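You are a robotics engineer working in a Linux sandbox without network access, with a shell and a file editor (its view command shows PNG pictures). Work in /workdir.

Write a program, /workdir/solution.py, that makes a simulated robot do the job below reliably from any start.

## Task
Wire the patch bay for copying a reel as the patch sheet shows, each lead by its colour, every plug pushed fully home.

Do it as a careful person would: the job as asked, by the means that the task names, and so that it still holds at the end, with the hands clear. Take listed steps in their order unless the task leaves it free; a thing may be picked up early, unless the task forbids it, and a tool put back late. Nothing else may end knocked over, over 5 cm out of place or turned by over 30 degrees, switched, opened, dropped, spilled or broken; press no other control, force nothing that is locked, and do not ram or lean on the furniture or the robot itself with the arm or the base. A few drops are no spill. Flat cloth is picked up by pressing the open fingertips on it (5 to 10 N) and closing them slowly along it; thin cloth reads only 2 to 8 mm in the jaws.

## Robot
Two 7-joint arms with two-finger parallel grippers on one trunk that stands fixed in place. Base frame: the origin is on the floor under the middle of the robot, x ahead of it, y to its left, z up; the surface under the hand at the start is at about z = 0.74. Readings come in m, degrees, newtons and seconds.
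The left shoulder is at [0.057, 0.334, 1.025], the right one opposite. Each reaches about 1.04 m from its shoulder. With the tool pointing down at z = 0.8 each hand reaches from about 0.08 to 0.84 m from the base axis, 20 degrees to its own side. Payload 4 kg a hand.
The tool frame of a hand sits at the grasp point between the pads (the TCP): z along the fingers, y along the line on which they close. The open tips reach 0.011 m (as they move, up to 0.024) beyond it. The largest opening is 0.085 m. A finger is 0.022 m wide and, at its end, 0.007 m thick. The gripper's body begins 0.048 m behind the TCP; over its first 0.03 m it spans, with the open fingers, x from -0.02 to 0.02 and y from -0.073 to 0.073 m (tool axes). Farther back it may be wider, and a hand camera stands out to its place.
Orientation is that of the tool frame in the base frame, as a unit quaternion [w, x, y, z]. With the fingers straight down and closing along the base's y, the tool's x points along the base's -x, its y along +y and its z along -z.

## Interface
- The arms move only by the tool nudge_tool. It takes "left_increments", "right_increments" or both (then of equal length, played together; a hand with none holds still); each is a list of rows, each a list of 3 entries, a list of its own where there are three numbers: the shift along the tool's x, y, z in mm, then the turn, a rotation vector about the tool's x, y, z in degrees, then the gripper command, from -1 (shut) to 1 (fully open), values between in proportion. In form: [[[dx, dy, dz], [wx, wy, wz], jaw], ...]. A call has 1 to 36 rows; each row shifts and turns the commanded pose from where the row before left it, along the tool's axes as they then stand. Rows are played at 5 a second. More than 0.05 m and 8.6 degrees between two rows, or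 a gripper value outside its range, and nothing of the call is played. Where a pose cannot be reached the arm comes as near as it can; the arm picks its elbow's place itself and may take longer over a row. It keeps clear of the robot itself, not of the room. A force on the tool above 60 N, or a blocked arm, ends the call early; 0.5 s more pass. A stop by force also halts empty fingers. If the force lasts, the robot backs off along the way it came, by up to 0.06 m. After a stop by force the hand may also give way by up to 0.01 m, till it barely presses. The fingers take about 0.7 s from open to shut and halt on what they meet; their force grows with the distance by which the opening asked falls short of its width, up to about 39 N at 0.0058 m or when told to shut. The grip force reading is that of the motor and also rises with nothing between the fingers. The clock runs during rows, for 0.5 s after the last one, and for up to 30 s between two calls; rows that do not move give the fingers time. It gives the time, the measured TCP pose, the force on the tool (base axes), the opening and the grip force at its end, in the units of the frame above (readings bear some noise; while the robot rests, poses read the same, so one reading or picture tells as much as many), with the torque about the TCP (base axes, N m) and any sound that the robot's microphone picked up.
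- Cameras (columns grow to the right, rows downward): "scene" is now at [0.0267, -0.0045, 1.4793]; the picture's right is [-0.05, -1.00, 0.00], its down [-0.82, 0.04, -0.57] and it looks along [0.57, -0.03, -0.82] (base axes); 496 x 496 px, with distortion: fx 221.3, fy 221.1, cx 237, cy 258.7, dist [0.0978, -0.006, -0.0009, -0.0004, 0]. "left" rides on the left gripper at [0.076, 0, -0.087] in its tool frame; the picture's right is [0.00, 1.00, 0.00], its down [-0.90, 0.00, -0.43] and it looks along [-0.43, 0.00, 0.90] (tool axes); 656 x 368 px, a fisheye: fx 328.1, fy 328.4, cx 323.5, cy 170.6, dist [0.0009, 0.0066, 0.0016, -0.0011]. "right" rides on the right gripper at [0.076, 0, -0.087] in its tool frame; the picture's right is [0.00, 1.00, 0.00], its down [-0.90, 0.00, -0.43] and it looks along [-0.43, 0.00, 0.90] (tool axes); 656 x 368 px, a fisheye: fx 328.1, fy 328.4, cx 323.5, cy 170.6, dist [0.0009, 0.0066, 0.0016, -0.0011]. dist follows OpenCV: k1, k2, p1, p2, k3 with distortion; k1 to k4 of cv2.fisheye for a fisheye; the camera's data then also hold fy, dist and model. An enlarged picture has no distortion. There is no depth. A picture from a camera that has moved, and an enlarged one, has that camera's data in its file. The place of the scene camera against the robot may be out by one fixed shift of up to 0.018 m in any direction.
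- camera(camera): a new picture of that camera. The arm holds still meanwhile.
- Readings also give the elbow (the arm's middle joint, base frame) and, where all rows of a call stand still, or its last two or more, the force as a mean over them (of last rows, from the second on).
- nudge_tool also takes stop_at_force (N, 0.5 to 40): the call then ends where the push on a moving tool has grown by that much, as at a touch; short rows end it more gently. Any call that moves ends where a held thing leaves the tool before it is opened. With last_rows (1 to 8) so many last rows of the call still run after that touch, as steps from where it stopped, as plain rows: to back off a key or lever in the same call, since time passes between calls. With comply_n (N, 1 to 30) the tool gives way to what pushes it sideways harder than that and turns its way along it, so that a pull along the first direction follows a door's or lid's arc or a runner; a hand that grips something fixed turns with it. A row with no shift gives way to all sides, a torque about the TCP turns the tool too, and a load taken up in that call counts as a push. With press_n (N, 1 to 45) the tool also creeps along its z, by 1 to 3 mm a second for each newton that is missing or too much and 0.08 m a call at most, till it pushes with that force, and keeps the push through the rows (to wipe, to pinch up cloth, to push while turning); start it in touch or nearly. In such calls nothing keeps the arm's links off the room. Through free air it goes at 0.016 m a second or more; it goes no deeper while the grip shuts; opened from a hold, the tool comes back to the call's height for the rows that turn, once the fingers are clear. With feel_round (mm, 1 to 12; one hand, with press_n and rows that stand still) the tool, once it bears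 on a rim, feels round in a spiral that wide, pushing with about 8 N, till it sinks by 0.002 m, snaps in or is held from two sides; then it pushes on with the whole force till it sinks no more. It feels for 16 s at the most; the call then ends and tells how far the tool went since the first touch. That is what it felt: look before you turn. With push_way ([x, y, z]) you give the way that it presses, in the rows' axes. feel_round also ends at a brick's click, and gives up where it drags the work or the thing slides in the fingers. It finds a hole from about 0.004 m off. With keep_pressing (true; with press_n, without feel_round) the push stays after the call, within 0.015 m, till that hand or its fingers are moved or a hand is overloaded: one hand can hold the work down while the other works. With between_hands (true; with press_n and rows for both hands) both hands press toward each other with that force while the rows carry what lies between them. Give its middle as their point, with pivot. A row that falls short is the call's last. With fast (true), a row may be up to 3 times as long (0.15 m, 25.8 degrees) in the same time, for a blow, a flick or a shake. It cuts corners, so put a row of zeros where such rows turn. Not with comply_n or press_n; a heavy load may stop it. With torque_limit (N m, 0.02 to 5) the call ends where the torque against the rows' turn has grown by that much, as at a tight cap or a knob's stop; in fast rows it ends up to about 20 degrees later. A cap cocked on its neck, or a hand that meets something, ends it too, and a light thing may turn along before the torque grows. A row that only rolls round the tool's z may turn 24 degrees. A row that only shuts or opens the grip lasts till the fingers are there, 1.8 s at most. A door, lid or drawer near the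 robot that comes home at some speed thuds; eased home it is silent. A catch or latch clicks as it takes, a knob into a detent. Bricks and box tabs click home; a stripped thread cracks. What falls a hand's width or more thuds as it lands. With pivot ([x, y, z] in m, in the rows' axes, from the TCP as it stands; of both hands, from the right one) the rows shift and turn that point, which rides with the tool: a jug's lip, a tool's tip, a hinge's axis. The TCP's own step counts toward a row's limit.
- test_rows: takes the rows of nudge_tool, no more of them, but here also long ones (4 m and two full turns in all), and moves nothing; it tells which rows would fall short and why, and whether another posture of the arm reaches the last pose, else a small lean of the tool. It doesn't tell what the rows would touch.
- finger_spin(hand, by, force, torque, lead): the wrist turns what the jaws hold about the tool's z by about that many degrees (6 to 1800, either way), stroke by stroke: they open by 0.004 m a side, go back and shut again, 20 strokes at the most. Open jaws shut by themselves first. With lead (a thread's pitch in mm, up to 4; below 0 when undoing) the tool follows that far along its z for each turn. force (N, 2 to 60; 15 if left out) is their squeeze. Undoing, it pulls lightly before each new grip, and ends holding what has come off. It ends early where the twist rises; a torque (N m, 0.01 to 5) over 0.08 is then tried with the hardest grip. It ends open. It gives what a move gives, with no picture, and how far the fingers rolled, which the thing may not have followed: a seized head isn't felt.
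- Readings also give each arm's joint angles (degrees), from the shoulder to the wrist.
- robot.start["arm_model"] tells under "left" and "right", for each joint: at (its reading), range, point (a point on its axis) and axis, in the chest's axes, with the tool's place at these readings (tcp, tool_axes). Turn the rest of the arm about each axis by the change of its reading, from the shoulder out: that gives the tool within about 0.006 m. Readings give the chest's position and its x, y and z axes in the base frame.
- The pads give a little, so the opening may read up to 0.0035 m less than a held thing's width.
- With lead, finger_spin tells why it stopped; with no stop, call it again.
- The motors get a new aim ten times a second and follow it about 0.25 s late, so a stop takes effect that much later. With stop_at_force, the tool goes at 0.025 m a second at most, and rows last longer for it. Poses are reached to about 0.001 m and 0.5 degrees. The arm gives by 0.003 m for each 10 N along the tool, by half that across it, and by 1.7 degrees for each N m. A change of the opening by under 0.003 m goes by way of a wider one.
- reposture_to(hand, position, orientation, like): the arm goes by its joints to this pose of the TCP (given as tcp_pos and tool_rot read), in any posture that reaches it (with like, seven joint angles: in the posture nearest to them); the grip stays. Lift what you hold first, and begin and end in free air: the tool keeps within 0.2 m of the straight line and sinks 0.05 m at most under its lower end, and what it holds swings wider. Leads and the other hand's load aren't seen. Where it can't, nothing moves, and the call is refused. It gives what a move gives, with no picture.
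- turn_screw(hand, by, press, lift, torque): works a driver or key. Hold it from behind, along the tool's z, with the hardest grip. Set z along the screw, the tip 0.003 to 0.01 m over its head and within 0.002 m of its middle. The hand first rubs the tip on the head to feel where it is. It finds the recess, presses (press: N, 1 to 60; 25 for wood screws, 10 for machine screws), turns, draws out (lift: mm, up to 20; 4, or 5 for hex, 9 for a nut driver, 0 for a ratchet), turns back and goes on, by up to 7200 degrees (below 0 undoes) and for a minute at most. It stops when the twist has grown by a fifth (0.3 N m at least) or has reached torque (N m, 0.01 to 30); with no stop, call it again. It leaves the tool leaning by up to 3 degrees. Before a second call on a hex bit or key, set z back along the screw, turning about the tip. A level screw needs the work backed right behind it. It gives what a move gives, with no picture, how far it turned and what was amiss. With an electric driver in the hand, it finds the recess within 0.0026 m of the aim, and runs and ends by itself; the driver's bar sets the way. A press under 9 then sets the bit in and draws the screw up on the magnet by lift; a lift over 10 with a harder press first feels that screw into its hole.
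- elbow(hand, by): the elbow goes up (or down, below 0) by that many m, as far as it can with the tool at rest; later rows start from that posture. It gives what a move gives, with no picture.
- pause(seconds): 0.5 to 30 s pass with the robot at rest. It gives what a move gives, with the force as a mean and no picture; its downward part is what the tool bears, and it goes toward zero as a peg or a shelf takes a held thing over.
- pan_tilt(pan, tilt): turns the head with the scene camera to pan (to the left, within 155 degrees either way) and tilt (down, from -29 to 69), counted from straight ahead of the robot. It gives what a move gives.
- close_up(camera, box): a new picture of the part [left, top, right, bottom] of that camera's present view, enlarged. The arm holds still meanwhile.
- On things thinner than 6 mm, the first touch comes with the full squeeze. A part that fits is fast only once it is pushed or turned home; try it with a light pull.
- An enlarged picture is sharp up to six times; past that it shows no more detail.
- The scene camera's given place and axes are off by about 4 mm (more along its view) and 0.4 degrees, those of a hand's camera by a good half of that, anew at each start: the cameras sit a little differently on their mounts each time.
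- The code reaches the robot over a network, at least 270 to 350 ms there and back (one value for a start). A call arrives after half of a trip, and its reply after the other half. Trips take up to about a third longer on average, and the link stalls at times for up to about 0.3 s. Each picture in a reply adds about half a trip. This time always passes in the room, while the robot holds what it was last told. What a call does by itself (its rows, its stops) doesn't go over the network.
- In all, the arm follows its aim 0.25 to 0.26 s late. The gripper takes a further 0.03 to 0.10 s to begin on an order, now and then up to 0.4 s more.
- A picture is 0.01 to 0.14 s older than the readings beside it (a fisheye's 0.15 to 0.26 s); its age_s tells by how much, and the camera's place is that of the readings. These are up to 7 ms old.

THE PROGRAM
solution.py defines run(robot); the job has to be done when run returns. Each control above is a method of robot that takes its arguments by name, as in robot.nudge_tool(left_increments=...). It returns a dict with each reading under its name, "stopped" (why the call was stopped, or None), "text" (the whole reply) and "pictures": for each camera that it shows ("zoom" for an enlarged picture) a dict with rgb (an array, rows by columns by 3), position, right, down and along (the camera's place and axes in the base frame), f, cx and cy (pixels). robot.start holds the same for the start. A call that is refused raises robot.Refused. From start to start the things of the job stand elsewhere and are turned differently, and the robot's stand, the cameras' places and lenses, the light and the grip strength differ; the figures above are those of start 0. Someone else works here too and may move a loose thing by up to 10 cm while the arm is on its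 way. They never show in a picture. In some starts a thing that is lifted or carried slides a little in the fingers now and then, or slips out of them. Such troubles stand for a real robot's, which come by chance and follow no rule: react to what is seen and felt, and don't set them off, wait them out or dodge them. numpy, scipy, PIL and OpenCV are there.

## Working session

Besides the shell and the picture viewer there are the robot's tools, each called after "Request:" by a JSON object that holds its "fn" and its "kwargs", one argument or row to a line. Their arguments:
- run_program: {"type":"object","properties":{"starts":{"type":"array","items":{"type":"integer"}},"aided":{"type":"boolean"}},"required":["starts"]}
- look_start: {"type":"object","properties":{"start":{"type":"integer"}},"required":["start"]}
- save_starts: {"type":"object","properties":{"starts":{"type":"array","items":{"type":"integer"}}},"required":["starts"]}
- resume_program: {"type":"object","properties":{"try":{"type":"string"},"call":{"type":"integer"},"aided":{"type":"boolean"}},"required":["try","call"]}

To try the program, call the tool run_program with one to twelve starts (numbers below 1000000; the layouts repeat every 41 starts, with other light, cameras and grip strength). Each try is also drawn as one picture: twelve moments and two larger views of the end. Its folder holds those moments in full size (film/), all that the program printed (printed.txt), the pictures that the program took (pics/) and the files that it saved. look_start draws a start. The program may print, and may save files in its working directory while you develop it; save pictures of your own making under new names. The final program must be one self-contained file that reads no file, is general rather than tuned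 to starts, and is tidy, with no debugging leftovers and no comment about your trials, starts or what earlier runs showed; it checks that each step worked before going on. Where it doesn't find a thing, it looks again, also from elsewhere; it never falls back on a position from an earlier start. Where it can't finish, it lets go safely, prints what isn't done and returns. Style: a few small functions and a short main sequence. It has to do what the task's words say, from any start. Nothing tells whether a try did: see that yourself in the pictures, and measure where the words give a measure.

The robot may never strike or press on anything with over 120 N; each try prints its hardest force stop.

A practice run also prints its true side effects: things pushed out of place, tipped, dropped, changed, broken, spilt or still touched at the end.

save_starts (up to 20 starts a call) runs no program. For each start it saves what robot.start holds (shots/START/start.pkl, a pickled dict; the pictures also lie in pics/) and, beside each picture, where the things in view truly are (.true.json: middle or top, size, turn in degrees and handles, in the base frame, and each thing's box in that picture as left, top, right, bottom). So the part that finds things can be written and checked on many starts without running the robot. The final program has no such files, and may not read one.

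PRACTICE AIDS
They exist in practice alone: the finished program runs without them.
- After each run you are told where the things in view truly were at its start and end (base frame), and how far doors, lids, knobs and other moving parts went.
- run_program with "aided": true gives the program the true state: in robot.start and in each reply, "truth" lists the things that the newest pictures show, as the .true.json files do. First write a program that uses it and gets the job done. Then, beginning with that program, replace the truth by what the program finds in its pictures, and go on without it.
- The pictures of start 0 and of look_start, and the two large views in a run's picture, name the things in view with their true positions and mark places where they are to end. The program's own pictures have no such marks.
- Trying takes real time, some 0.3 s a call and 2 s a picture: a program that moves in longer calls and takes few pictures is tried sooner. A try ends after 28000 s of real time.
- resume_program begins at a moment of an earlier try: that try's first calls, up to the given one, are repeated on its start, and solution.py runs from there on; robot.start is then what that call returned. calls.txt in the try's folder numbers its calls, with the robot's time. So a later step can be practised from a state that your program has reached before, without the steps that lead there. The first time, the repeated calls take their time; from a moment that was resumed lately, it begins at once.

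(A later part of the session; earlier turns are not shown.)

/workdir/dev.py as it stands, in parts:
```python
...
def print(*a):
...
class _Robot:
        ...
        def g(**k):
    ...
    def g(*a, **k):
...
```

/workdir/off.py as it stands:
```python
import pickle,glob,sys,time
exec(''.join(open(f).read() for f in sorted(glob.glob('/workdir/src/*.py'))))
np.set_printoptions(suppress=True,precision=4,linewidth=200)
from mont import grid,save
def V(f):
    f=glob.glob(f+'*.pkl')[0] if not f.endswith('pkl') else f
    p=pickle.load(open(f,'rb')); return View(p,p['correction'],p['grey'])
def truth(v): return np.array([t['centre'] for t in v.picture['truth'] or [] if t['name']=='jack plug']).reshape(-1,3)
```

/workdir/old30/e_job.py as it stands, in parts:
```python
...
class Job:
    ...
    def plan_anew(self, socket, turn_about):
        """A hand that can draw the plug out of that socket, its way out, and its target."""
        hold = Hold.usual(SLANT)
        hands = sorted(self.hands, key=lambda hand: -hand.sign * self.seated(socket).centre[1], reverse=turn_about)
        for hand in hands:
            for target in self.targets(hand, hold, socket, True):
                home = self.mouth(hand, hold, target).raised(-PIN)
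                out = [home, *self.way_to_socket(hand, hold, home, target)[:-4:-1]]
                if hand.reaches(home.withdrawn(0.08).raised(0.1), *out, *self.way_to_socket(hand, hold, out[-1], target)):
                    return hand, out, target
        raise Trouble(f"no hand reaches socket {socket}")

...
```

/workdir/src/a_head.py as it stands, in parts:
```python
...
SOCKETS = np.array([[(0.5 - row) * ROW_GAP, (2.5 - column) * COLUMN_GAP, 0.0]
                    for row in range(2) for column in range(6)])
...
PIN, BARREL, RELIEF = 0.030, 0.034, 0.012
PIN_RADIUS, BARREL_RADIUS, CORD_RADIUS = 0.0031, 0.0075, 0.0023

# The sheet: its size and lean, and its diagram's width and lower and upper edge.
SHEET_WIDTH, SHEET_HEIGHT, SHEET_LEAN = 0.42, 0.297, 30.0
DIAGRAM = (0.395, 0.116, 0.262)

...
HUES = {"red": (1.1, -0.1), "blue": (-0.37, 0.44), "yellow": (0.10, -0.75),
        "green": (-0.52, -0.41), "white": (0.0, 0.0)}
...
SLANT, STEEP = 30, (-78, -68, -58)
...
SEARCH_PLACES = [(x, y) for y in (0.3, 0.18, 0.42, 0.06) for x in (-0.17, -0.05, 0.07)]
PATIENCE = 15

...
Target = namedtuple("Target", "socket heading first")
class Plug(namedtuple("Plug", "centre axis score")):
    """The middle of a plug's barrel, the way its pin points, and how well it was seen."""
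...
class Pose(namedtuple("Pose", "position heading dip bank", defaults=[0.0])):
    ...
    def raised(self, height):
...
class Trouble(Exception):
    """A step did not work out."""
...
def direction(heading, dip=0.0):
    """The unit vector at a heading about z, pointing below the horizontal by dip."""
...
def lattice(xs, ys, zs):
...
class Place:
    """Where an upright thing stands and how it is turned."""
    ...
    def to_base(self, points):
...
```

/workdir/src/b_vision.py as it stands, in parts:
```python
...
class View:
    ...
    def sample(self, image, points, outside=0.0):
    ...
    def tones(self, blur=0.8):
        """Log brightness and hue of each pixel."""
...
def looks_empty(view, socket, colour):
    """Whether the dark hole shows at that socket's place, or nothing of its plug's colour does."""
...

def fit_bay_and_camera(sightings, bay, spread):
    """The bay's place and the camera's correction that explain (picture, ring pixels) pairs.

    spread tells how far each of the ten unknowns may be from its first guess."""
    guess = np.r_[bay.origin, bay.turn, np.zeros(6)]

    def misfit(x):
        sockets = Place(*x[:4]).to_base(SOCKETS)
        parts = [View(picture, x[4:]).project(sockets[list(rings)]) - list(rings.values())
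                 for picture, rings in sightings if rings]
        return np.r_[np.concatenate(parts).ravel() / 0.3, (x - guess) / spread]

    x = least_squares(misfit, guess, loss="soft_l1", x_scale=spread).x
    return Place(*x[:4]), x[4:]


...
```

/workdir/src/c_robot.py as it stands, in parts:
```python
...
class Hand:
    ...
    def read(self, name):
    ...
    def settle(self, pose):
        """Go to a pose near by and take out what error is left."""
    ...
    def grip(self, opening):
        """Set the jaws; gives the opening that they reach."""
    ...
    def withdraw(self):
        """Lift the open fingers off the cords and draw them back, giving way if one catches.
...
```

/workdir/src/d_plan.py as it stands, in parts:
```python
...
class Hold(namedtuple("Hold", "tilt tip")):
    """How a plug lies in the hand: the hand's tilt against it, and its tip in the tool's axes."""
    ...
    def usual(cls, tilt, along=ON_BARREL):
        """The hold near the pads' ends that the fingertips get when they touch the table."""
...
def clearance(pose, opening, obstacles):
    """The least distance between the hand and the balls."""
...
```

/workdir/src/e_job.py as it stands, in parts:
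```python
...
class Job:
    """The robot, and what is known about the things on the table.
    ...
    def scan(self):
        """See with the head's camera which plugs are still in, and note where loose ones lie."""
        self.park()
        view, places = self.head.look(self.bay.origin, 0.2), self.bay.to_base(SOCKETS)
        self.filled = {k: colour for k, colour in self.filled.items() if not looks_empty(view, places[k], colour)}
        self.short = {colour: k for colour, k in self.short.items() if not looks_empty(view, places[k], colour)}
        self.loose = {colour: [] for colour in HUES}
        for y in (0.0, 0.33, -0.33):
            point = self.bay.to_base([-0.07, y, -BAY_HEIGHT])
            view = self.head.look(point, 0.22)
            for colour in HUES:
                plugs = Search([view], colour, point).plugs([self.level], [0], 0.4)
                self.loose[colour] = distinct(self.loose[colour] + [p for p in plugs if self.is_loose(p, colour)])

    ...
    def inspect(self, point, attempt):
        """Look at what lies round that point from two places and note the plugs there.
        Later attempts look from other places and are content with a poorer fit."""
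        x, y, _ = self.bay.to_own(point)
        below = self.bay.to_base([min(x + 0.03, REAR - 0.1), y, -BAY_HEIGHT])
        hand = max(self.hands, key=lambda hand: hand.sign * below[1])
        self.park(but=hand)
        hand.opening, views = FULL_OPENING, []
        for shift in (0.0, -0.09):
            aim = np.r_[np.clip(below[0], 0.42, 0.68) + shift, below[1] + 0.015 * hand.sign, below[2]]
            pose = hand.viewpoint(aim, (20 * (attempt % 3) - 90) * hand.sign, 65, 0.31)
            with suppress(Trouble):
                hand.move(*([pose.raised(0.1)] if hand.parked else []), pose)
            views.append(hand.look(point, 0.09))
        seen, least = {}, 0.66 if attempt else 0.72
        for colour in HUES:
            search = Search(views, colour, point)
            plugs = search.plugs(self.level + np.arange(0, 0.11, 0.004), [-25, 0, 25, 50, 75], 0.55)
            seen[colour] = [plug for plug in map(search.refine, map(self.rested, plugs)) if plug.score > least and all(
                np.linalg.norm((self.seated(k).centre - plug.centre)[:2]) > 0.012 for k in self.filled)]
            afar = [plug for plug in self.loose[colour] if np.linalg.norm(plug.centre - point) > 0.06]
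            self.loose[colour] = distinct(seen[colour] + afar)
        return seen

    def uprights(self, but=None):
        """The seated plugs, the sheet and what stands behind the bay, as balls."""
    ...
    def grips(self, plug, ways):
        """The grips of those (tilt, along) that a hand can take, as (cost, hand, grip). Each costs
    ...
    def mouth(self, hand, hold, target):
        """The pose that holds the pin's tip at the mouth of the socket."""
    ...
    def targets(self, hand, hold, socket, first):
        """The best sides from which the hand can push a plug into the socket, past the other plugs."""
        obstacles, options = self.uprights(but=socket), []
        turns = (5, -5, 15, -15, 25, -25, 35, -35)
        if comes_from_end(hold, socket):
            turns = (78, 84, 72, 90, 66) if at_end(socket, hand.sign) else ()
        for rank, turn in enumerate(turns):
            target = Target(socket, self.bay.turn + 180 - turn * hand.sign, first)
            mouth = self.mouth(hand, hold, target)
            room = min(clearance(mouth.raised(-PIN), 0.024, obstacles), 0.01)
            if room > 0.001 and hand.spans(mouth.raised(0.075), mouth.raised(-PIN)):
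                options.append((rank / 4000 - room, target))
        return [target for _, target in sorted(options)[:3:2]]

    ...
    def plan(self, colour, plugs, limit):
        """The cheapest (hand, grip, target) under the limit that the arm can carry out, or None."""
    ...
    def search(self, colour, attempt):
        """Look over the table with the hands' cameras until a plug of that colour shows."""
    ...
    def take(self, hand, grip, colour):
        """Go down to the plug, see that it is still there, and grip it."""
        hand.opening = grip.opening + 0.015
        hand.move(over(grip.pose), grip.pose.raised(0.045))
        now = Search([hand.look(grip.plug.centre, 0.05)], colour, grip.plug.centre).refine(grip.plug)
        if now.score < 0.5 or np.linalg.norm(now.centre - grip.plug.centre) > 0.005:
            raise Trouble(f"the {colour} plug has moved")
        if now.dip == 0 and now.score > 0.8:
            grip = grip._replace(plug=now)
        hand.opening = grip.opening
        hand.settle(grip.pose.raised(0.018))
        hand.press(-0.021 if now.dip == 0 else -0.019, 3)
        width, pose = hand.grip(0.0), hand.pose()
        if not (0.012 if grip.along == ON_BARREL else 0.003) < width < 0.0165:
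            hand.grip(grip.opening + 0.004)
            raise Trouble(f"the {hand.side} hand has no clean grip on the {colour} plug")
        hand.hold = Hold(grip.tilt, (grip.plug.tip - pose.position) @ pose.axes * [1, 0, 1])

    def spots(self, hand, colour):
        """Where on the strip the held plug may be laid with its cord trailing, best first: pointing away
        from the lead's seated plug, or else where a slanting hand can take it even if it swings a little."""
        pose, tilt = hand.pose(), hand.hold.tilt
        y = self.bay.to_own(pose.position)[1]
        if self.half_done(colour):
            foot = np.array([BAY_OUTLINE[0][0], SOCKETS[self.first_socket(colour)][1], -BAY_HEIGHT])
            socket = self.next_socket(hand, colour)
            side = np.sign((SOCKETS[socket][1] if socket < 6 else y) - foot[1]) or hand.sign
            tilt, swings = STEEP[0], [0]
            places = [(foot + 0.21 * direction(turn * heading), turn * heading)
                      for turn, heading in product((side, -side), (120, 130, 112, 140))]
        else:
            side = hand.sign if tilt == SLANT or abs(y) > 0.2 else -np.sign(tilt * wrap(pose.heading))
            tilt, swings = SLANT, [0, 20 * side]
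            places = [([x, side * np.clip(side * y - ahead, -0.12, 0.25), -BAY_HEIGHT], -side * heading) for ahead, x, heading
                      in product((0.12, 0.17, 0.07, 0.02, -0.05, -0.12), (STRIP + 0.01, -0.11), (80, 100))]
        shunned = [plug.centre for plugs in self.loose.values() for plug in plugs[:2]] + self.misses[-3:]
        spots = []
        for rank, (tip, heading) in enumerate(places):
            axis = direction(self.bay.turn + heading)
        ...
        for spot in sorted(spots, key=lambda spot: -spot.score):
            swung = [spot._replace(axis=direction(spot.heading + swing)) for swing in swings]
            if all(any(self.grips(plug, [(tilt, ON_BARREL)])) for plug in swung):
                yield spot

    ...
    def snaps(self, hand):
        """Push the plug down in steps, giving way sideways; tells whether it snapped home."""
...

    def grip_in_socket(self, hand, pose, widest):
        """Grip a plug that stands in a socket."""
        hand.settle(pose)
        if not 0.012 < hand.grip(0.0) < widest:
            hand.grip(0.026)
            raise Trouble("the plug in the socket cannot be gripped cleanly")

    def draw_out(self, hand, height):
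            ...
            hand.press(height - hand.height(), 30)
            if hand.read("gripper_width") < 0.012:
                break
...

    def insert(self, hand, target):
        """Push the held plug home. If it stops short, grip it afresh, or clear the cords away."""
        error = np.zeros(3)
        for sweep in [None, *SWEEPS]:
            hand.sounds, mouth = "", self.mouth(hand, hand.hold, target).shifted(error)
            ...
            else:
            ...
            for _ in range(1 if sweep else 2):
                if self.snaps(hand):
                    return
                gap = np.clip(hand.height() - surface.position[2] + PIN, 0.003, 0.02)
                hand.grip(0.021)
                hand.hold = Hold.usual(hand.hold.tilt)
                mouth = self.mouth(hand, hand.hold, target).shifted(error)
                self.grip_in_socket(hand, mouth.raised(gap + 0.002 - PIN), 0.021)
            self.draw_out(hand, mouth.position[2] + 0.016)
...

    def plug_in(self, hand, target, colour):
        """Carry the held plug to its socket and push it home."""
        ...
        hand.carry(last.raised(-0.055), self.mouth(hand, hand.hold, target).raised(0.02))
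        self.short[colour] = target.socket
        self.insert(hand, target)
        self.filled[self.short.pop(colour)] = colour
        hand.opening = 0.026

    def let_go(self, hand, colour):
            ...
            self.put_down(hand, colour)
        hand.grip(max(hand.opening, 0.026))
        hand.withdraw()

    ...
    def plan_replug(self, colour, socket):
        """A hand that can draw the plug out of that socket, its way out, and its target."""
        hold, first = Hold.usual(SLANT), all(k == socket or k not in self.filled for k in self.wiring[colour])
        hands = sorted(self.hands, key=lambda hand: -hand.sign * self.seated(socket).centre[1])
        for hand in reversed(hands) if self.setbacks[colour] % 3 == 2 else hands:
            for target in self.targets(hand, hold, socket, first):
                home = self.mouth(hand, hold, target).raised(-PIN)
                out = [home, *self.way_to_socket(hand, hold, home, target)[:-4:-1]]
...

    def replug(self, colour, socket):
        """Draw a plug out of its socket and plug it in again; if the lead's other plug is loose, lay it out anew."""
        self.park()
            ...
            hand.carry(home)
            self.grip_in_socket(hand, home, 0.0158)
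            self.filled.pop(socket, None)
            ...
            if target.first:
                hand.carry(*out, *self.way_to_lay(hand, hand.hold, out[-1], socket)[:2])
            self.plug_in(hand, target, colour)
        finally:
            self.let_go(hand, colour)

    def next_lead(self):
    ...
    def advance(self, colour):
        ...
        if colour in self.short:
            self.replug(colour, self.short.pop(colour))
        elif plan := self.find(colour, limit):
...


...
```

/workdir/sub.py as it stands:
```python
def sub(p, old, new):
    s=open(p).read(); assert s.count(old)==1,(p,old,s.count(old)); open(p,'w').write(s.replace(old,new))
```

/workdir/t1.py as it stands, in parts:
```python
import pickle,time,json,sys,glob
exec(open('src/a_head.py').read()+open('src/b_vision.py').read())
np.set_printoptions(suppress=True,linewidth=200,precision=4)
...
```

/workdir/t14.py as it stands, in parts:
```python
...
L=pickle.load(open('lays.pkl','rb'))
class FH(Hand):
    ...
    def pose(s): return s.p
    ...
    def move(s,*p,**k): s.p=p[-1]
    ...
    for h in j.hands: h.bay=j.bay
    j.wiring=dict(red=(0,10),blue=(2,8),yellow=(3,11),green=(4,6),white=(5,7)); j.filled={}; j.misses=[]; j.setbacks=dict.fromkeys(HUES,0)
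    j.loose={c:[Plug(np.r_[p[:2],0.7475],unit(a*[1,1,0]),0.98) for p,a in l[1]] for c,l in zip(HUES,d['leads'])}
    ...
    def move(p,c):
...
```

View /workdir/v/a.png

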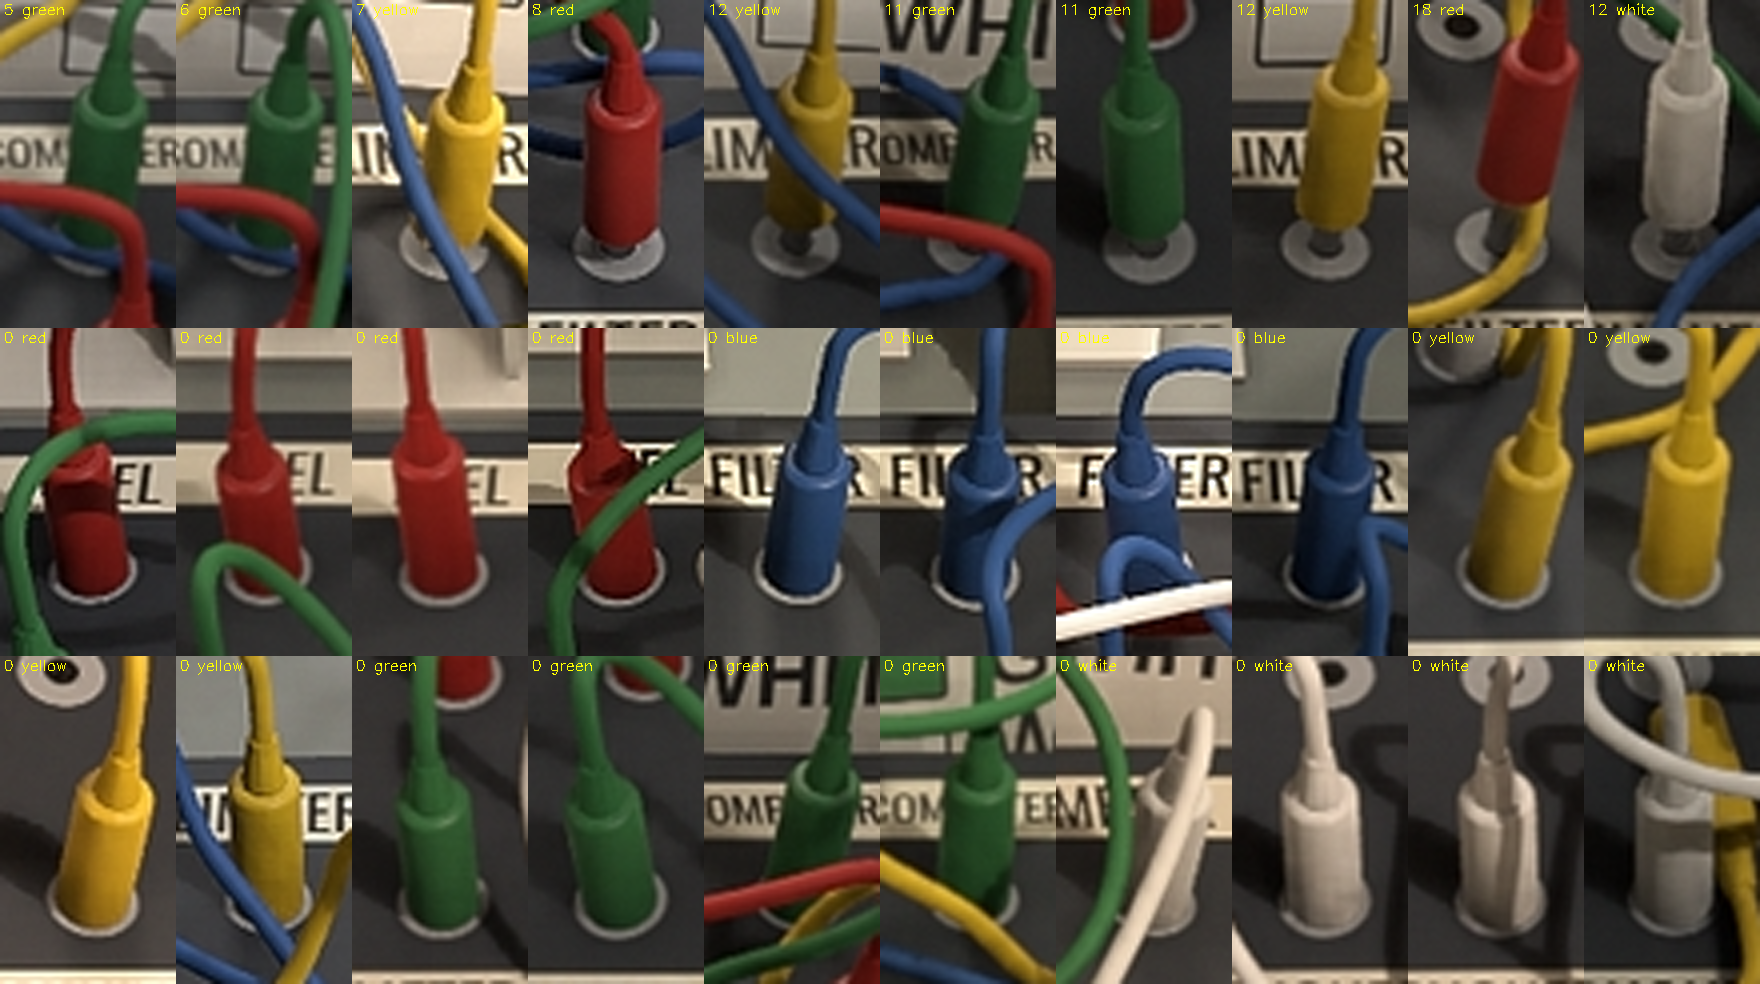

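```bash
cd /workdir && cat > t26.py <<'E'
from off import *
import re,functools
R=pickle.load(open('t23.pkl','rb')); H=np.arange(-4,21)
@functools.lru_cache(4)
def load(f):
    v=V(f); log=open(f.rsplit('/',1)[0]+'/log.txt').read()
    m=re.search(r'cal Place\(\[([^]]*)\] (\S+)\)',log); bay=Place(*map(float,m[1].split()),float(m[2])); return v,bay,v.tones()
out=[]
for x in R:
    v,bay,(b,hue)=load(x[0]); s=bay.to_base(SOCKETS)[x[2]]
    to=v.position-s; h=np.degrees(np.arctan2(to[1],to[0]))
    foot=s+0.0048*direction(h+np.arange(-75,76,15)); rim=s+0.0081*direction(h+np.arange(-75,76,15))
    sat=np.linalg.norm(hue,axis=2)
    barrel=s+lattice([0],[-0.004,0,0.004],np.linspace(0.018,0.03,4))
    out.append((x[0],x[1],x[2],x[3],x[4][H>=4].max()-x[4][abs(H)<=1].max(),v.sample(sat,foot),v.sample(b,foot),v.sample(sat,rim),v.sample(b,rim),v.sample(b,s[None]),v.sample(b,barrel),v.sample(sat,s[None]), v.sample(b,s+0.011*direction(h+np.arange(-75,76,15)))))
pickle.dump(out,open('t26.pkl','wb'))
E
python t26.py; cat > t27.py <<'E'
import pickle,numpy as np
np.set_printoptions(suppress=True,precision=2,linewidth=200)
O=pickle.load(open('t26.pkl','rb')); seen=set()
def feats(o):
    f,c,k,h,gain,fs,fb,rs,rb,cb,bb,cs,ob=o
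    return np.mean(fs<0.17), np.mean((fs<0.17)&(np.abs(fb-rb)<0.35)&(rb-ob>0.3)), np.median(bb)-cb[0], np.median(fb)-cb[0], gain
for o in O:
    if o[3]>=0.003 and (o[0][:17],o[1],o[2],round(o[3],3)) not in seen:
        seen.add((o[0][:17],o[1],o[2],round(o[3],3))); print(o[0][5:20],o[1],o[2],round(o[3]*1000),np.array(feats(o)))
for c in ('red','blue','yellow','green','white'):
    F=np.array([feats(o) for o in O if o[1]==c and o[3]<0.003]); print(c,len(F),np.percentile(F,[95,99,100],axis=0).tolist().__repr__()[:0],*np.percentile(F,[95,99,100],axis=0))
    print('   ',sorted({(o[0][5:16],o[2],*np.round(feats(o),2).tolist()) for o in O if o[1]==c and o[3]<0.003 and feats(o)[0]>0.4 and feats(o)[4]>0.0})[:8])
E
python t27.py
```

```text
030_start46/078 green 4 5 [0.   0.   0.26 0.41 0.03]
030_start46/176 green 4 6 [0.   0.   0.19 0.27 0.02]
031_start65/046 yellow 3 7 [ 0.55  0.55 -0.1   0.06  0.14]
031_start70/137 red 10 8 [1.   0.64 0.07 0.84 0.08]
031_start73/048 yellow 3 12 [1.   0.55 0.67 0.69 0.21]
031_start73/120 green 4 11 [ 0.55  0.36 -0.09  0.5   0.17]
031_start73/135 green 6 11 [ 1.    1.   -0.03  0.65  0.23]
031_start77/046 yellow 3 12 [1.   1.   0.2  0.7  0.29]
031_start77/082 red 10 18 [ 0.45  0.45 -0.17  0.82  0.32]
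031_start77/136 white 7 12 [0.64 0.55 1.11 0.58 0.26]
red 482  [ 0.    0.    0.74  0.19 -0.  ] [0.   0.   1.02 0.71 0.05] [0.73 0.36 1.21 1.24 0.08]
    []
blue 817  [0.   0.   0.93 0.34 0.01] [0.55 0.18 1.4  0.92 0.09] [1.   0.55 1.5  1.42 0.18]
    [('029_start17', np.int64(2), 1.0, 0.18, -0.55, 0.94, 0.05), ('029_start9/', np.int64(8), 0.91, 0.45, -1.36, -0.85, 0.01), ('030_start43', np.int64(2), 0.45, 0.18, -1.44, -0.92, 0.01), ('030_start57', np.int64(8), 0.73, 0.27, -1.22, -1.53, 0.03)]
yellow 688  [0.   0.   0.75 0.15 0.03] [0.1  0.   0.97 0.35 0.12] [0.82 0.45 1.33 0.74 0.16]
    [('029_start35', np.int64(3), 0.82, 0.45, 0.25, 0.74, 0.14)]
green 339  [0.   0.   0.54 0.4  0.06] [0.45 0.15 0.82 0.88 0.12] [0.64 0.36 1.05 1.19 0.15]
    [('031_start61', np.int64(4), 0.64, 0.09, -0.51, 0.26, 0.03)]
white 157  [ 1.    1.    0.56 -0.01  0.04] [1.   1.   0.94 0.34 0.16] [1.   1.   1.26 0.53 0.23]
    [('029_start17', np.int64(5), 0.64, 0.45, 0.44, 0.05, 0.23), ('029_start17', np.int64(7), 0.91, 0.45, 0.14, -0.31, 0.04), ('030_start56', np.int64(7), 1.0, 0.55, 0.27, -0.1, 0.05), ('031_start62', np.int64(7), 0.55, 0.55, 0.71, -0.22, 0.04), ('031_start67', np.int64(7), 1.0, 0.82, 0.3, -0.14, 0.09), ('031_start70', np.int64(5), 0.55, 0.27, 0.54, -0.09, 0.21), ('031_start73', np.int64(7), 0.55, 0.18, 0.09, -0.27, 0.08), ('031_start73', np.int64(7), 0.55, 0.18, 0.11, -0.27, 0.06)]
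```

```bash
cd /workdir && cat > t28.py <<'E'
src=open('t14.py').read().split('for s in map')[0]; exec(src)
def mk(s,filled):
    d=L[s]; bx,by=d['bay']; bx=min(max(bx,0.555),0.705); by={33:0.009}.get(s,by)
    j=Job.__new__(Job); j.hands=[FH('left'),FH('right')]; j.bay=Place(bx,by,0.79,0); j.level=0.7475
    c,yaw=d['sheet'] or ([bx+0.18,by-0.25,0],-96); o=np.array(c[:2])-0.0965*direction(yaw+90)[:2]; j.sheet=Place(*o,0.74,yaw+90)
    for h in j.hands: h.bay=j.bay
    j.wiring=dict(red=(0,10),blue=(2,8),yellow=(3,11),green=(4,6),white=(5,7)); j.filled={k:c for c in filled for k in j.wiring[c]}; j.misses=[]; j.setbacks=dict.fromkeys(HUES,0); j.loose={c:[] for c in HUES}; j.short={}
    return j
if __name__=='__main__':
  j=mk(32,['red','blue','green','white']); print(j.bay.origin)
  for h in j.hands: print(h.side,[(k,[round(t.heading) for t in j.targets(h,Hold.usual(SLANT),k,True)]) for k in (3,11)])
  for x,y,hd in ((0.4439,-0.1453,-54),(0.4502,-0.0413,-99),(0.4725,0.1521,35),(0.4522,-0.0105,99),(0.4498,-0.1137,104),(0.4339,-0.2095,110)):
    p=Plug(np.array([x,y,0.7475]),direction(hd),0.9)
    print(x,y,hd,[(round(c,1),h.side,g.bank) for c,h,g in j.grips(p,[(SLANT,0)])],f(j.plan('yellow',[p],np.inf)))
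E
python t28.py
```

```text
[ 0.605 -0.091  0.79 ]
left [(3, []), (11, [185, 175])]
right [(3, []), (11, [185, 205])]
0.4439 -0.1453 -54 [(np.float64(0.8), 'left', 0), (np.float64(2.2), 'left', 7), (np.float64(2.2), 'left', -7)] r80
0.4502 -0.0413 -99 [] r80
0.4725 0.1521 35 [(np.float64(0.8), 'right', 0), (np.float64(2.2), 'right', 7), (np.float64(2.2), 'right', -7)] l80
0.4522 -0.0105 99 [] r80
0.4498 -0.1137 104 [] r80
0.4339 -0.2095 110 [(np.float64(0.4), 'right', 0), (np.float64(1.8), 'right', 7), (np.float64(1.8), 'right', -7)] r80
```

```bash
cd /workdir && cat > t29.py <<'E'
from t28 import *
j=mk(32,list(HUES)); hold=Hold.usual(SLANT)
for k in (0,2,3,4,5,6,7,8,10,11):
    ob=j.uprights(but=k); h=j.hands[0]; out=[]
    for turn in (0,5,-5,15,-15,25,-25,35,-35,50,-50):
        m=j.mouth(h,hold,Target(k,180-turn,True)); out.append(round(1000*clearance(m.raised(-PIN),0.024,ob),1))
    print(k,*out)
E
python t29.py; cat > t27.py <<'E'
import pickle,numpy as np
np.set_printoptions(suppress=True,precision=2,linewidth=200)
O=[o for o in pickle.load(open('t26.pkl','rb')) if o[1]!='white']; seen=set(); P=[]
for o in O:
    if o[3]>=0.003 and (o[0][:17],o[1],o[2],round(o[3],3)) not in seen:
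        seen.add((o[0][:17],o[1],o[2],round(o[3],3))); P.append(o)
N=[o for o in O if o[3]<0.003]
rules={
'a':lambda fs,fb,rs,rb,cb,bb,cs,ob:(fs<0.17)&(np.abs(fb-rb)<0.35)&(rb-ob>0.3),
'b':lambda fs,fb,rs,rb,cb,bb,cs,ob:(fs<0.17)&(rs<0.17)&(rb-ob>0.3),
'c':lambda fs,fb,rs,rb,cb,bb,cs,ob:(fs<0.17)&(fb-ob>0.3)&(fb-cb>0.2),
'd':lambda fs,fb,rs,rb,cb,bb,cs,ob:(fs<0.2)&(fb-ob>0.2)&(fb-rb<0.25),
'e':lambda fs,fb,rs,rb,cb,bb,cs,ob:(fs<0.2)&(fb-ob>0.2)&(fb-ob<1.1)&(fb-rb<0.3),
'f':lambda fs,fb,rs,rb,cb,bb,cs,ob:(fs<0.2)&(fb-ob>0.2),
}
for n,r in rules.items(): print(n,np.array([r(*o[5:]).mean() for o in P]),np.sort([r(*o[5:]).mean() for o in N])[-10:])
E
python t27.py
```

```text
0 2.7 -1.1 2.5 -2.3 0.9 -2.3 -2.2 -2.3 -2.3 -2.3 -2.3
2 2.7 2.5 -1.1 0.9 -2.3 -2.2 -2.3 -2.3 -2.3 -2.3 -4.0
3 2.7 -1.1 -1.1 -2.3 -2.3 -2.3 -2.3 -2.3 -2.3 -4.0 -4.0
4 2.7 -1.1 2.4 -2.3 -2.3 -2.3 -2.3 -2.3 -2.3 -4.0 -4.0
5 2.7 2.4 -1.1 -2.3 -2.3 -2.3 -2.3 -2.3 -2.3 -4.0 -2.3
6 6.5 10.5 2.4 15.9 -2.3 18.5 -2.3 20.1 -2.3 23.1 -4.0
7 6.5 2.4 2.4 -2.3 -2.3 -2.3 -2.3 -2.3 -2.3 -4.0 -4.0
8 6.5 2.4 10.5 -2.3 15.9 -2.3 10.9 -2.3 2.7 -4.0 13.1
10 6.5 10.5 2.4 15.9 -2.3 10.9 -2.3 2.7 -2.3 13.1 -4.0
11 6.5 2.4 10.5 -2.3 15.9 -2.3 18.5 -2.3 20.1 -4.0 23.1
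a [0.   0.   0.55 0.64 0.55 0.36 1.   1.   0.45] [0.27 0.27 0.27 0.27 0.36 0.36 0.45 0.45 0.45 0.55]
b [0.   0.   0.55 0.91 1.   0.36 1.   1.   0.45] [0.36 0.36 0.45 0.45 0.55 0.55 0.55 0.64 0.64 0.73]
c [0.   0.   0.09 0.73 0.27 0.36 0.91 1.   0.36] [0.36 0.36 0.36 0.36 0.55 0.55 0.64 0.64 0.73 0.73]
d [0.   0.   0.36 0.73 0.55 0.45 1.   1.   0.45] [0.27 0.27 0.27 0.27 0.27 0.27 0.36 0.36 0.36 0.55]
e [0.   0.   0.36 0.73 0.55 0.45 1.   1.   0.45] [0.27 0.27 0.27 0.27 0.27 0.27 0.27 0.27 0.36 0.45]
f [0.   0.   0.36 0.73 0.55 0.45 1.   1.   0.45] [0.45 0.45 0.45 0.45 0.55 0.64 0.64 0.73 0.73 0.73]
```

```bash
cd /workdir && python - <<'E'
from sub import sub
J='src/e_job.py'; B='src/b_vision.py'; A='src/a_head.py'
sub(B,'''def fit_bay_and_camera(''','''def stands_high(view, socket):
    """Whether the socket's grey ring shows where the foot of a coloured plug would hide it."""
    brightness, hue = view.tones()
    x, y, _ = view.position - socket
    spokes = direction(np.degrees(np.arctan2(y, x)) + np.arange(-75, 76, 15))
    foot, rim, panel = (view.sample(brightness, socket + radius * spokes) for radius in (0.0048, 0.0081, 0.011))
    plain = view.sample(np.linalg.norm(hue, axis=2), socket + 0.0048 * spokes) < 0.2
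    return np.mean(plain & (foot > panel + 0.2) & (foot < np.minimum(panel + 1.1, rim + 0.3))) > 0.5


def fit_bay_and_camera(''')
sub(J,'''if not looks_empty(view, places[k], colour)}
        self.loose =''','''if not looks_empty(view, places[k], colour)}
        for socket, colour in list(self.filled.items()):
            if colour not in ("white", *self.short) and stands_high(view, places[socket]):
                self.short[self.filled.pop(socket)] = socket
        self.loose =''')
sub(J,"which plugs are still in, and","which plugs are still home, and")
sub(J,"turns = (5, -5, 15, -15, 25, -25, 35, -35)","turns = (5, -5, 15, -15, 25, -25, 35, -35, 0)")
sub(J,"for shift in (0.0, -0.09):","for shift in (0.0, -0.1):")
sub(J,"* hand.sign, 65, 0.31)","* hand.sign, 65, 0.37)")
sub(J,"hand.move(*([pose.raised(0.1)] if hand.parked else []), pose)","hand.move(*([pose.raised(0.05)] if hand.parked else []), pose)")
sub(J,'''        """Look at what lies round that point from two places and note the plugs there.
        Later attempts look from other places and are content with a poorer fit."""''',
'''        """Look at what lies round that point from two places above the cords' arches, and note the plugs
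        there. Later attempts look from other places and are content with a poorer fit."""''')
sub(J,'''            swung = [spot._replace(axis=direction(spot.heading + swing)) for swing in swings]''',
'''            swung = [Plug(spot.centre + [0.004, 0, 0], direction(spot.heading + swing), 1.0) for swing in swings]''')
sub(J,'''    def grip_in_socket(self, hand, pose, widest):
        """Grip a plug that stands in a socket."""
        hand.settle(pose)
        if not 0.012 < hand.grip(0.0) < widest:
            hand.grip(0.026)
            raise Trouble("the plug in the socket cannot be gripped cleanly")
''','''    def grip_in_socket(self, hand, pose, colour, widest):
        """Grip a plug that stands in a socket."""
        hand.settle(pose)
        width = hand.grip(0.0)
        if width < THINNEST_BARREL:
            self.short.pop(colour, None)
        if not THINNEST_BARREL <= width < widest:
            hand.grip(0.026)
            raise Trouble(f"the {colour} plug in the socket cannot be gripped cleanly")
''')
sub(J,'''            if hand.read("gripper_width") < 0.012:''','''            if hand.read("gripper_width") < THINNEST_BARREL:''')
sub(J,"if not (0.012 if grip.along","if not (THINNEST_BARREL if grip.along")
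sub(A,'''PIN_RADIUS, BARREL_RADIUS, CORD_RADIUS = 0.0031, 0.0075, 0.0023
''','''PIN_RADIUS, BARREL_RADIUS, CORD_RADIUS = 0.0031, 0.0075, 0.0023

# The least that a barrel reads in the jaws.
THINNEST_BARREL = 0.012
''')
sub(A,"PATIENCE = 15","PATIENCE = 24")
sub(J,'''    def insert(self, hand, target):
        """Push the held plug home. If it stops short, grip it afresh, or clear the cords away."""
        error = np.zeros(3)
''','''    def insert(self, hand, target, colour):
        """Push the held plug home. If it stops short, grip it afresh, or clear the cords away."""
        error, self.short[colour] = np.zeros(3), target.socket
''')
sub(J,'''                if self.snaps(hand):
                    return
''','''                if self.snaps(hand):
                    self.filled[self.short.pop(colour)] = colour
                    hand.grip(0.026)
                    return
''')
sub(J,"mouth.raised(gap + 0.002 - PIN), 0.021)","mouth.raised(gap + 0.002 - PIN), colour, 0.021)")
sub(J,'''        self.short[colour] = target.socket
        self.insert(hand, target)
        self.filled[self.short.pop(colour)] = colour
        hand.opening = 0.026
''','''        self.insert(hand, target, colour)
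''')
sub(J,'''        hand.grip(max(hand.opening, 0.026))
        hand.withdraw()''','''        if hand.opening < 0.026:
            hand.grip(0.026)
        hand.withdraw()''')
sub(J,"hold, first = Hold.usual(SLANT), all(k == socket or k not in self.filled for k in self.wiring[colour])","hold = Hold.usual(SLANT)")
sub(J,"self.targets(hand, hold, socket, first):\n                home","self.targets(hand, hold, socket, socket in self.filled):\n                home")
sub(J,'''        """Draw a plug out of its socket and plug it in again; if the lead's other plug is loose, lay it out anew."""''',
'''        """Draw a plug out of its socket and push it in again: on the spot if it stood short,
        else by way of the strip, to lay the lead's other plug down anew."""''')
sub(J,"self.grip_in_socket(hand, home, 0.0158)","self.grip_in_socket(hand, home, colour, 0.0158)")
sub(J,'''socket)[:2])
            self.plug_in(hand, target, colour)
''','''socket)[:2])
                self.plug_in(hand, target, colour)
            else:
                self.insert(hand, target, colour)
''')
sub(J,"self.replug(colour, self.short.pop(colour))","self.replug(colour, self.short[colour])")
E
sed -n '/def plan_replug/,/def next_lead/p' src/e_job.py; sed -i 's/j.filled={}; /j.filled={}; j.short={}; /' t14.py; (python t14.py $(seq 0 19) > o1.txt & python t14.py $(seq 20 39) > o2.txt; wait); cat o1.txt o2.txt | awk '{print}' | grep -c None; cat o1.txt o2.txt | grep -e None -e '!' | cut -c1-220
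```

```text
    def plan_replug(self, colour, socket):
        """A hand that can draw the plug out of that socket, its way out, and its target."""
        hold = Hold.usual(SLANT)
        hands = sorted(self.hands, key=lambda hand: -hand.sign * self.seated(socket).centre[1])
        for hand in reversed(hands) if self.setbacks[colour] % 3 == 2 else hands:
            for target in self.targets(hand, hold, socket, socket in self.filled):
                home = self.mouth(hand, hold, target).raised(-PIN)
                out = [home, *self.way_to_socket(hand, hold, home, target)[:-4:-1]]
                if hand.reaches(home.withdrawn(0.08).raised(0.1), *out, *self.way_to_socket(hand, hold, out[-1], target)):
                    return hand, out, target
        raise Trouble(f"no hand reaches socket {socket}")

    def replug(self, colour, socket):
        """Draw a plug out of its socket and push it in again: on the spot if it stood short,
        else by way of the strip, to lay the lead's other plug down anew."""
        self.park()
        hand, (home, *out), target = self.plan_replug(colour, socket)
        hand.opening, hand.hold = 0.022, Hold.usual(SLANT)
        try:
            hand.move(home.withdrawn(0.08).raised(0.1), home.withdrawn(0.08))
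            hand.carry(home)
            self.grip_in_socket(hand, home, colour, 0.0158)
            self.filled.pop(socket, None)
            self.short[colour] = socket
            self.draw_out(hand, home.position[2] + PIN + 0.01)
            if target.first:
                hand.carry(*out, *self.way_to_lay(hand, hand.hold, out[-1], socket)[:2])
                self.plug_in(hand, target, colour)
            else:
                self.insert(hand, target, colour)
        finally:
            self.let_go(hand, colour)

    def next_lead(self):
2
 9 0.555 -0.041 | b r80 r30>2h185 r-78>8h185 | y l80 l30>3h175 l-78>11h175 | g r30>4h195 r-78>6h185 | r l30>0h175 l-78>10h175 | w None
14 0.705 +0.059 | b r30>2h185 r-78>8h185 | y l30>3h175 l-78>11h175 | g r30>4h195 r-78>6h185 | r l80p l30>0h175 l-78>10h175 | w None
```

```bash
cd /workdir && sed "s#/workdir/src/#/workdir/old30/#" off.py > off30.py && sed 's/from off import/from off30 import/' t14.py > t14o.py && python t14o.py 9 14 | cut -c1-200; python - <<'E'
import pickle,numpy as np
np.set_printoptions(suppress=True,precision=3)
L=pickle.load(open('lays.pkl','rb'))
for s in (9,14): print(s,L[s]['bay'],L[s]['leads'][4][1])
E
ls runs | grep -E 'start(9|14|50|55)$' | tr '\n' ' '
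```

```text
 9 0.555 -0.041 | b r80 r30>2h185 r-78>8h185 | y l80 l30>3h175 l-78>11h175 | g r30>4h195 r-78>6h185 | r l30>0h175 l-78>10h175 | w None
14 0.705 +0.059 | b r30>2h185 r-78>8h185 | y l30>3h175 l-78>11h175 | g r30>4h195 r-78>6h185 | r l80p l30>0h175 l-78>10h175 | w None
9 (0.505, -0.04100000000000001) [(array([0.66 , 0.211, 0.747]), array([ 0.138, -0.99 ,  0.   ])), (array([0.704, 0.217, 0.747]), array([ 0.138, -0.99 ,  0.   ]))]
14 (0.7050000000000001, 0.059) []
012_start14 021_start14 023_start14 024_start14 026_start14 029_start9 
```

```bash
cd /workdir && diff <(cat old30/*.py) <(cat src/*.py) | grep -c '^[<>]'; sed -n '/def let_go/,/def plan_replug/p;/def advance/,$p' src/e_job.py
```

```text
198
    def let_go(self, hand, colour):
        """Put down what the hand still holds, open it and draw it back."""
        if hand.holds():
            self.short.pop(colour, None)
            self.put_down(hand, colour)
        if hand.opening < 0.026:
            hand.grip(0.026)
        hand.withdraw()

    def fetch(self, colour, hand, grip, target):
        """Bring a loose plug into its socket, or at least to a better place."""
        try:
            self.misses.append(grip.pose.position)
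            self.take(hand, grip, colour)
            if target is None:
                raise Trouble(f"the {colour} plug had to be moved first")
            self.plug_in(hand, target, colour)
            self.misses.pop()
        finally:
            self.let_go(hand, colour)

    def plan_replug(self, colour, socket):
    def advance(self, colour):
        """Get one more plug of that lead in."""
        limit = 12 if self.half_done(colour) and self.setbacks[colour] % 4 != 3 else np.inf
        if colour in self.short:
            self.replug(colour, self.short[colour])
        elif plan := self.find(colour, limit):
            self.fetch(colour, *plan)
        elif self.half_done(colour):
            self.setbacks[colour] += 1
            self.replug(colour, self.first_socket(colour))
        else:
            self.setbacks[colour] += 2
            raise Trouble(f"no {colour} plug can be found that a hand can grip")


def run(robot):
    job = Job(robot)
    try:
        job.survey()
        while colour := job.next_lead():
            try:
                job.advance(colour)
            except Trouble as trouble:
                print("Trying again:", trouble)
                job.setbacks[colour] += 1
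    except Trouble as trouble:
        print("Giving up:", trouble)
        with suppress(Trouble):
            job.park()
    unfinished = [colour for colour in HUES if list(job.filled.values()).count(colour) < 2]
    print(f"Not plugged in: {', '.join(unfinished)}" if unfinished else "The bay is wired.")
```

```bash
cd /workdir && ls && wc -l src/*.py && cat mk.sh && cat hook_short.py
```

```text
__pycache__
br.sh
brs.sh
dev.py
elb.py
exp.py
exp_hook.py
g.py
gp.py
hook_short.py
kin0.py
land.py
lay.py
lays.pkl
lays.py
lg.sh
lib0.py
lib1.py
m1.py
m2.py
m3.py
m4.py
mk.sh
mont.py
o1.txt
o2.txt
o_029_start31.txt
o_029_start35.txt
o_029_start39.txt
off.py
off30.py
old21
old23
old24
old26
old30
old_onehand.py
old_p3_job.py
old_p3_robot.py
old_plan.py
old_twohand.py
pic.py
pics
runs
sc.sh
shots
solution.py
src
start0
sub.py
t1.py
t10.py
t11.py
t12.py
t13.py
t14.py
t14o.py
t15.pkl
t15.py
t16.py
t17.py
t18.py
t19.py
t2.py
t20.py
t21.pkl
t21.py
t22.py
t23.pkl
t23.py
t24.py
t25.py
t26.pkl
t26.py
t27.py
t28.py
t29.py
t3.py
t4.py
t5.py
t6.py
t7.py
t8.py
t9.py
v
  158 src/a_head.py
  315 src/b_vision.py
  179 src/c_robot.py
   98 src/d_plan.py
  522 src/e_job.py
 1272 total
#!/bin/bash
# mk.sh [extra python lines]: development build
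cd /workdir
(cat src/*.py; echo; echo '_TRACE="survey scan inspect search take put_down plug_in insert sweep replug advance check".split()'; cat dev.py; echo "$1") > solution.py
python -m py_compile solution.py
_S["limit"]=3000
_fs = Job.find_socket
def _fs2(s, hand, mouth):
    _fs(s, hand, mouth)
    _S["ins"] = _S.get("ins", 0) + 1
    if int(s.robot.start["left_tcp_pos"][0] * 1e4) % 3 == 0 and _S["ins"] in (3, 7, 11):
        print("NOTE INJECT"); hand.press(-0.013, 15); hand.grip(0.026); raise Trouble("injected")
Job.find_socket = _fs2
```

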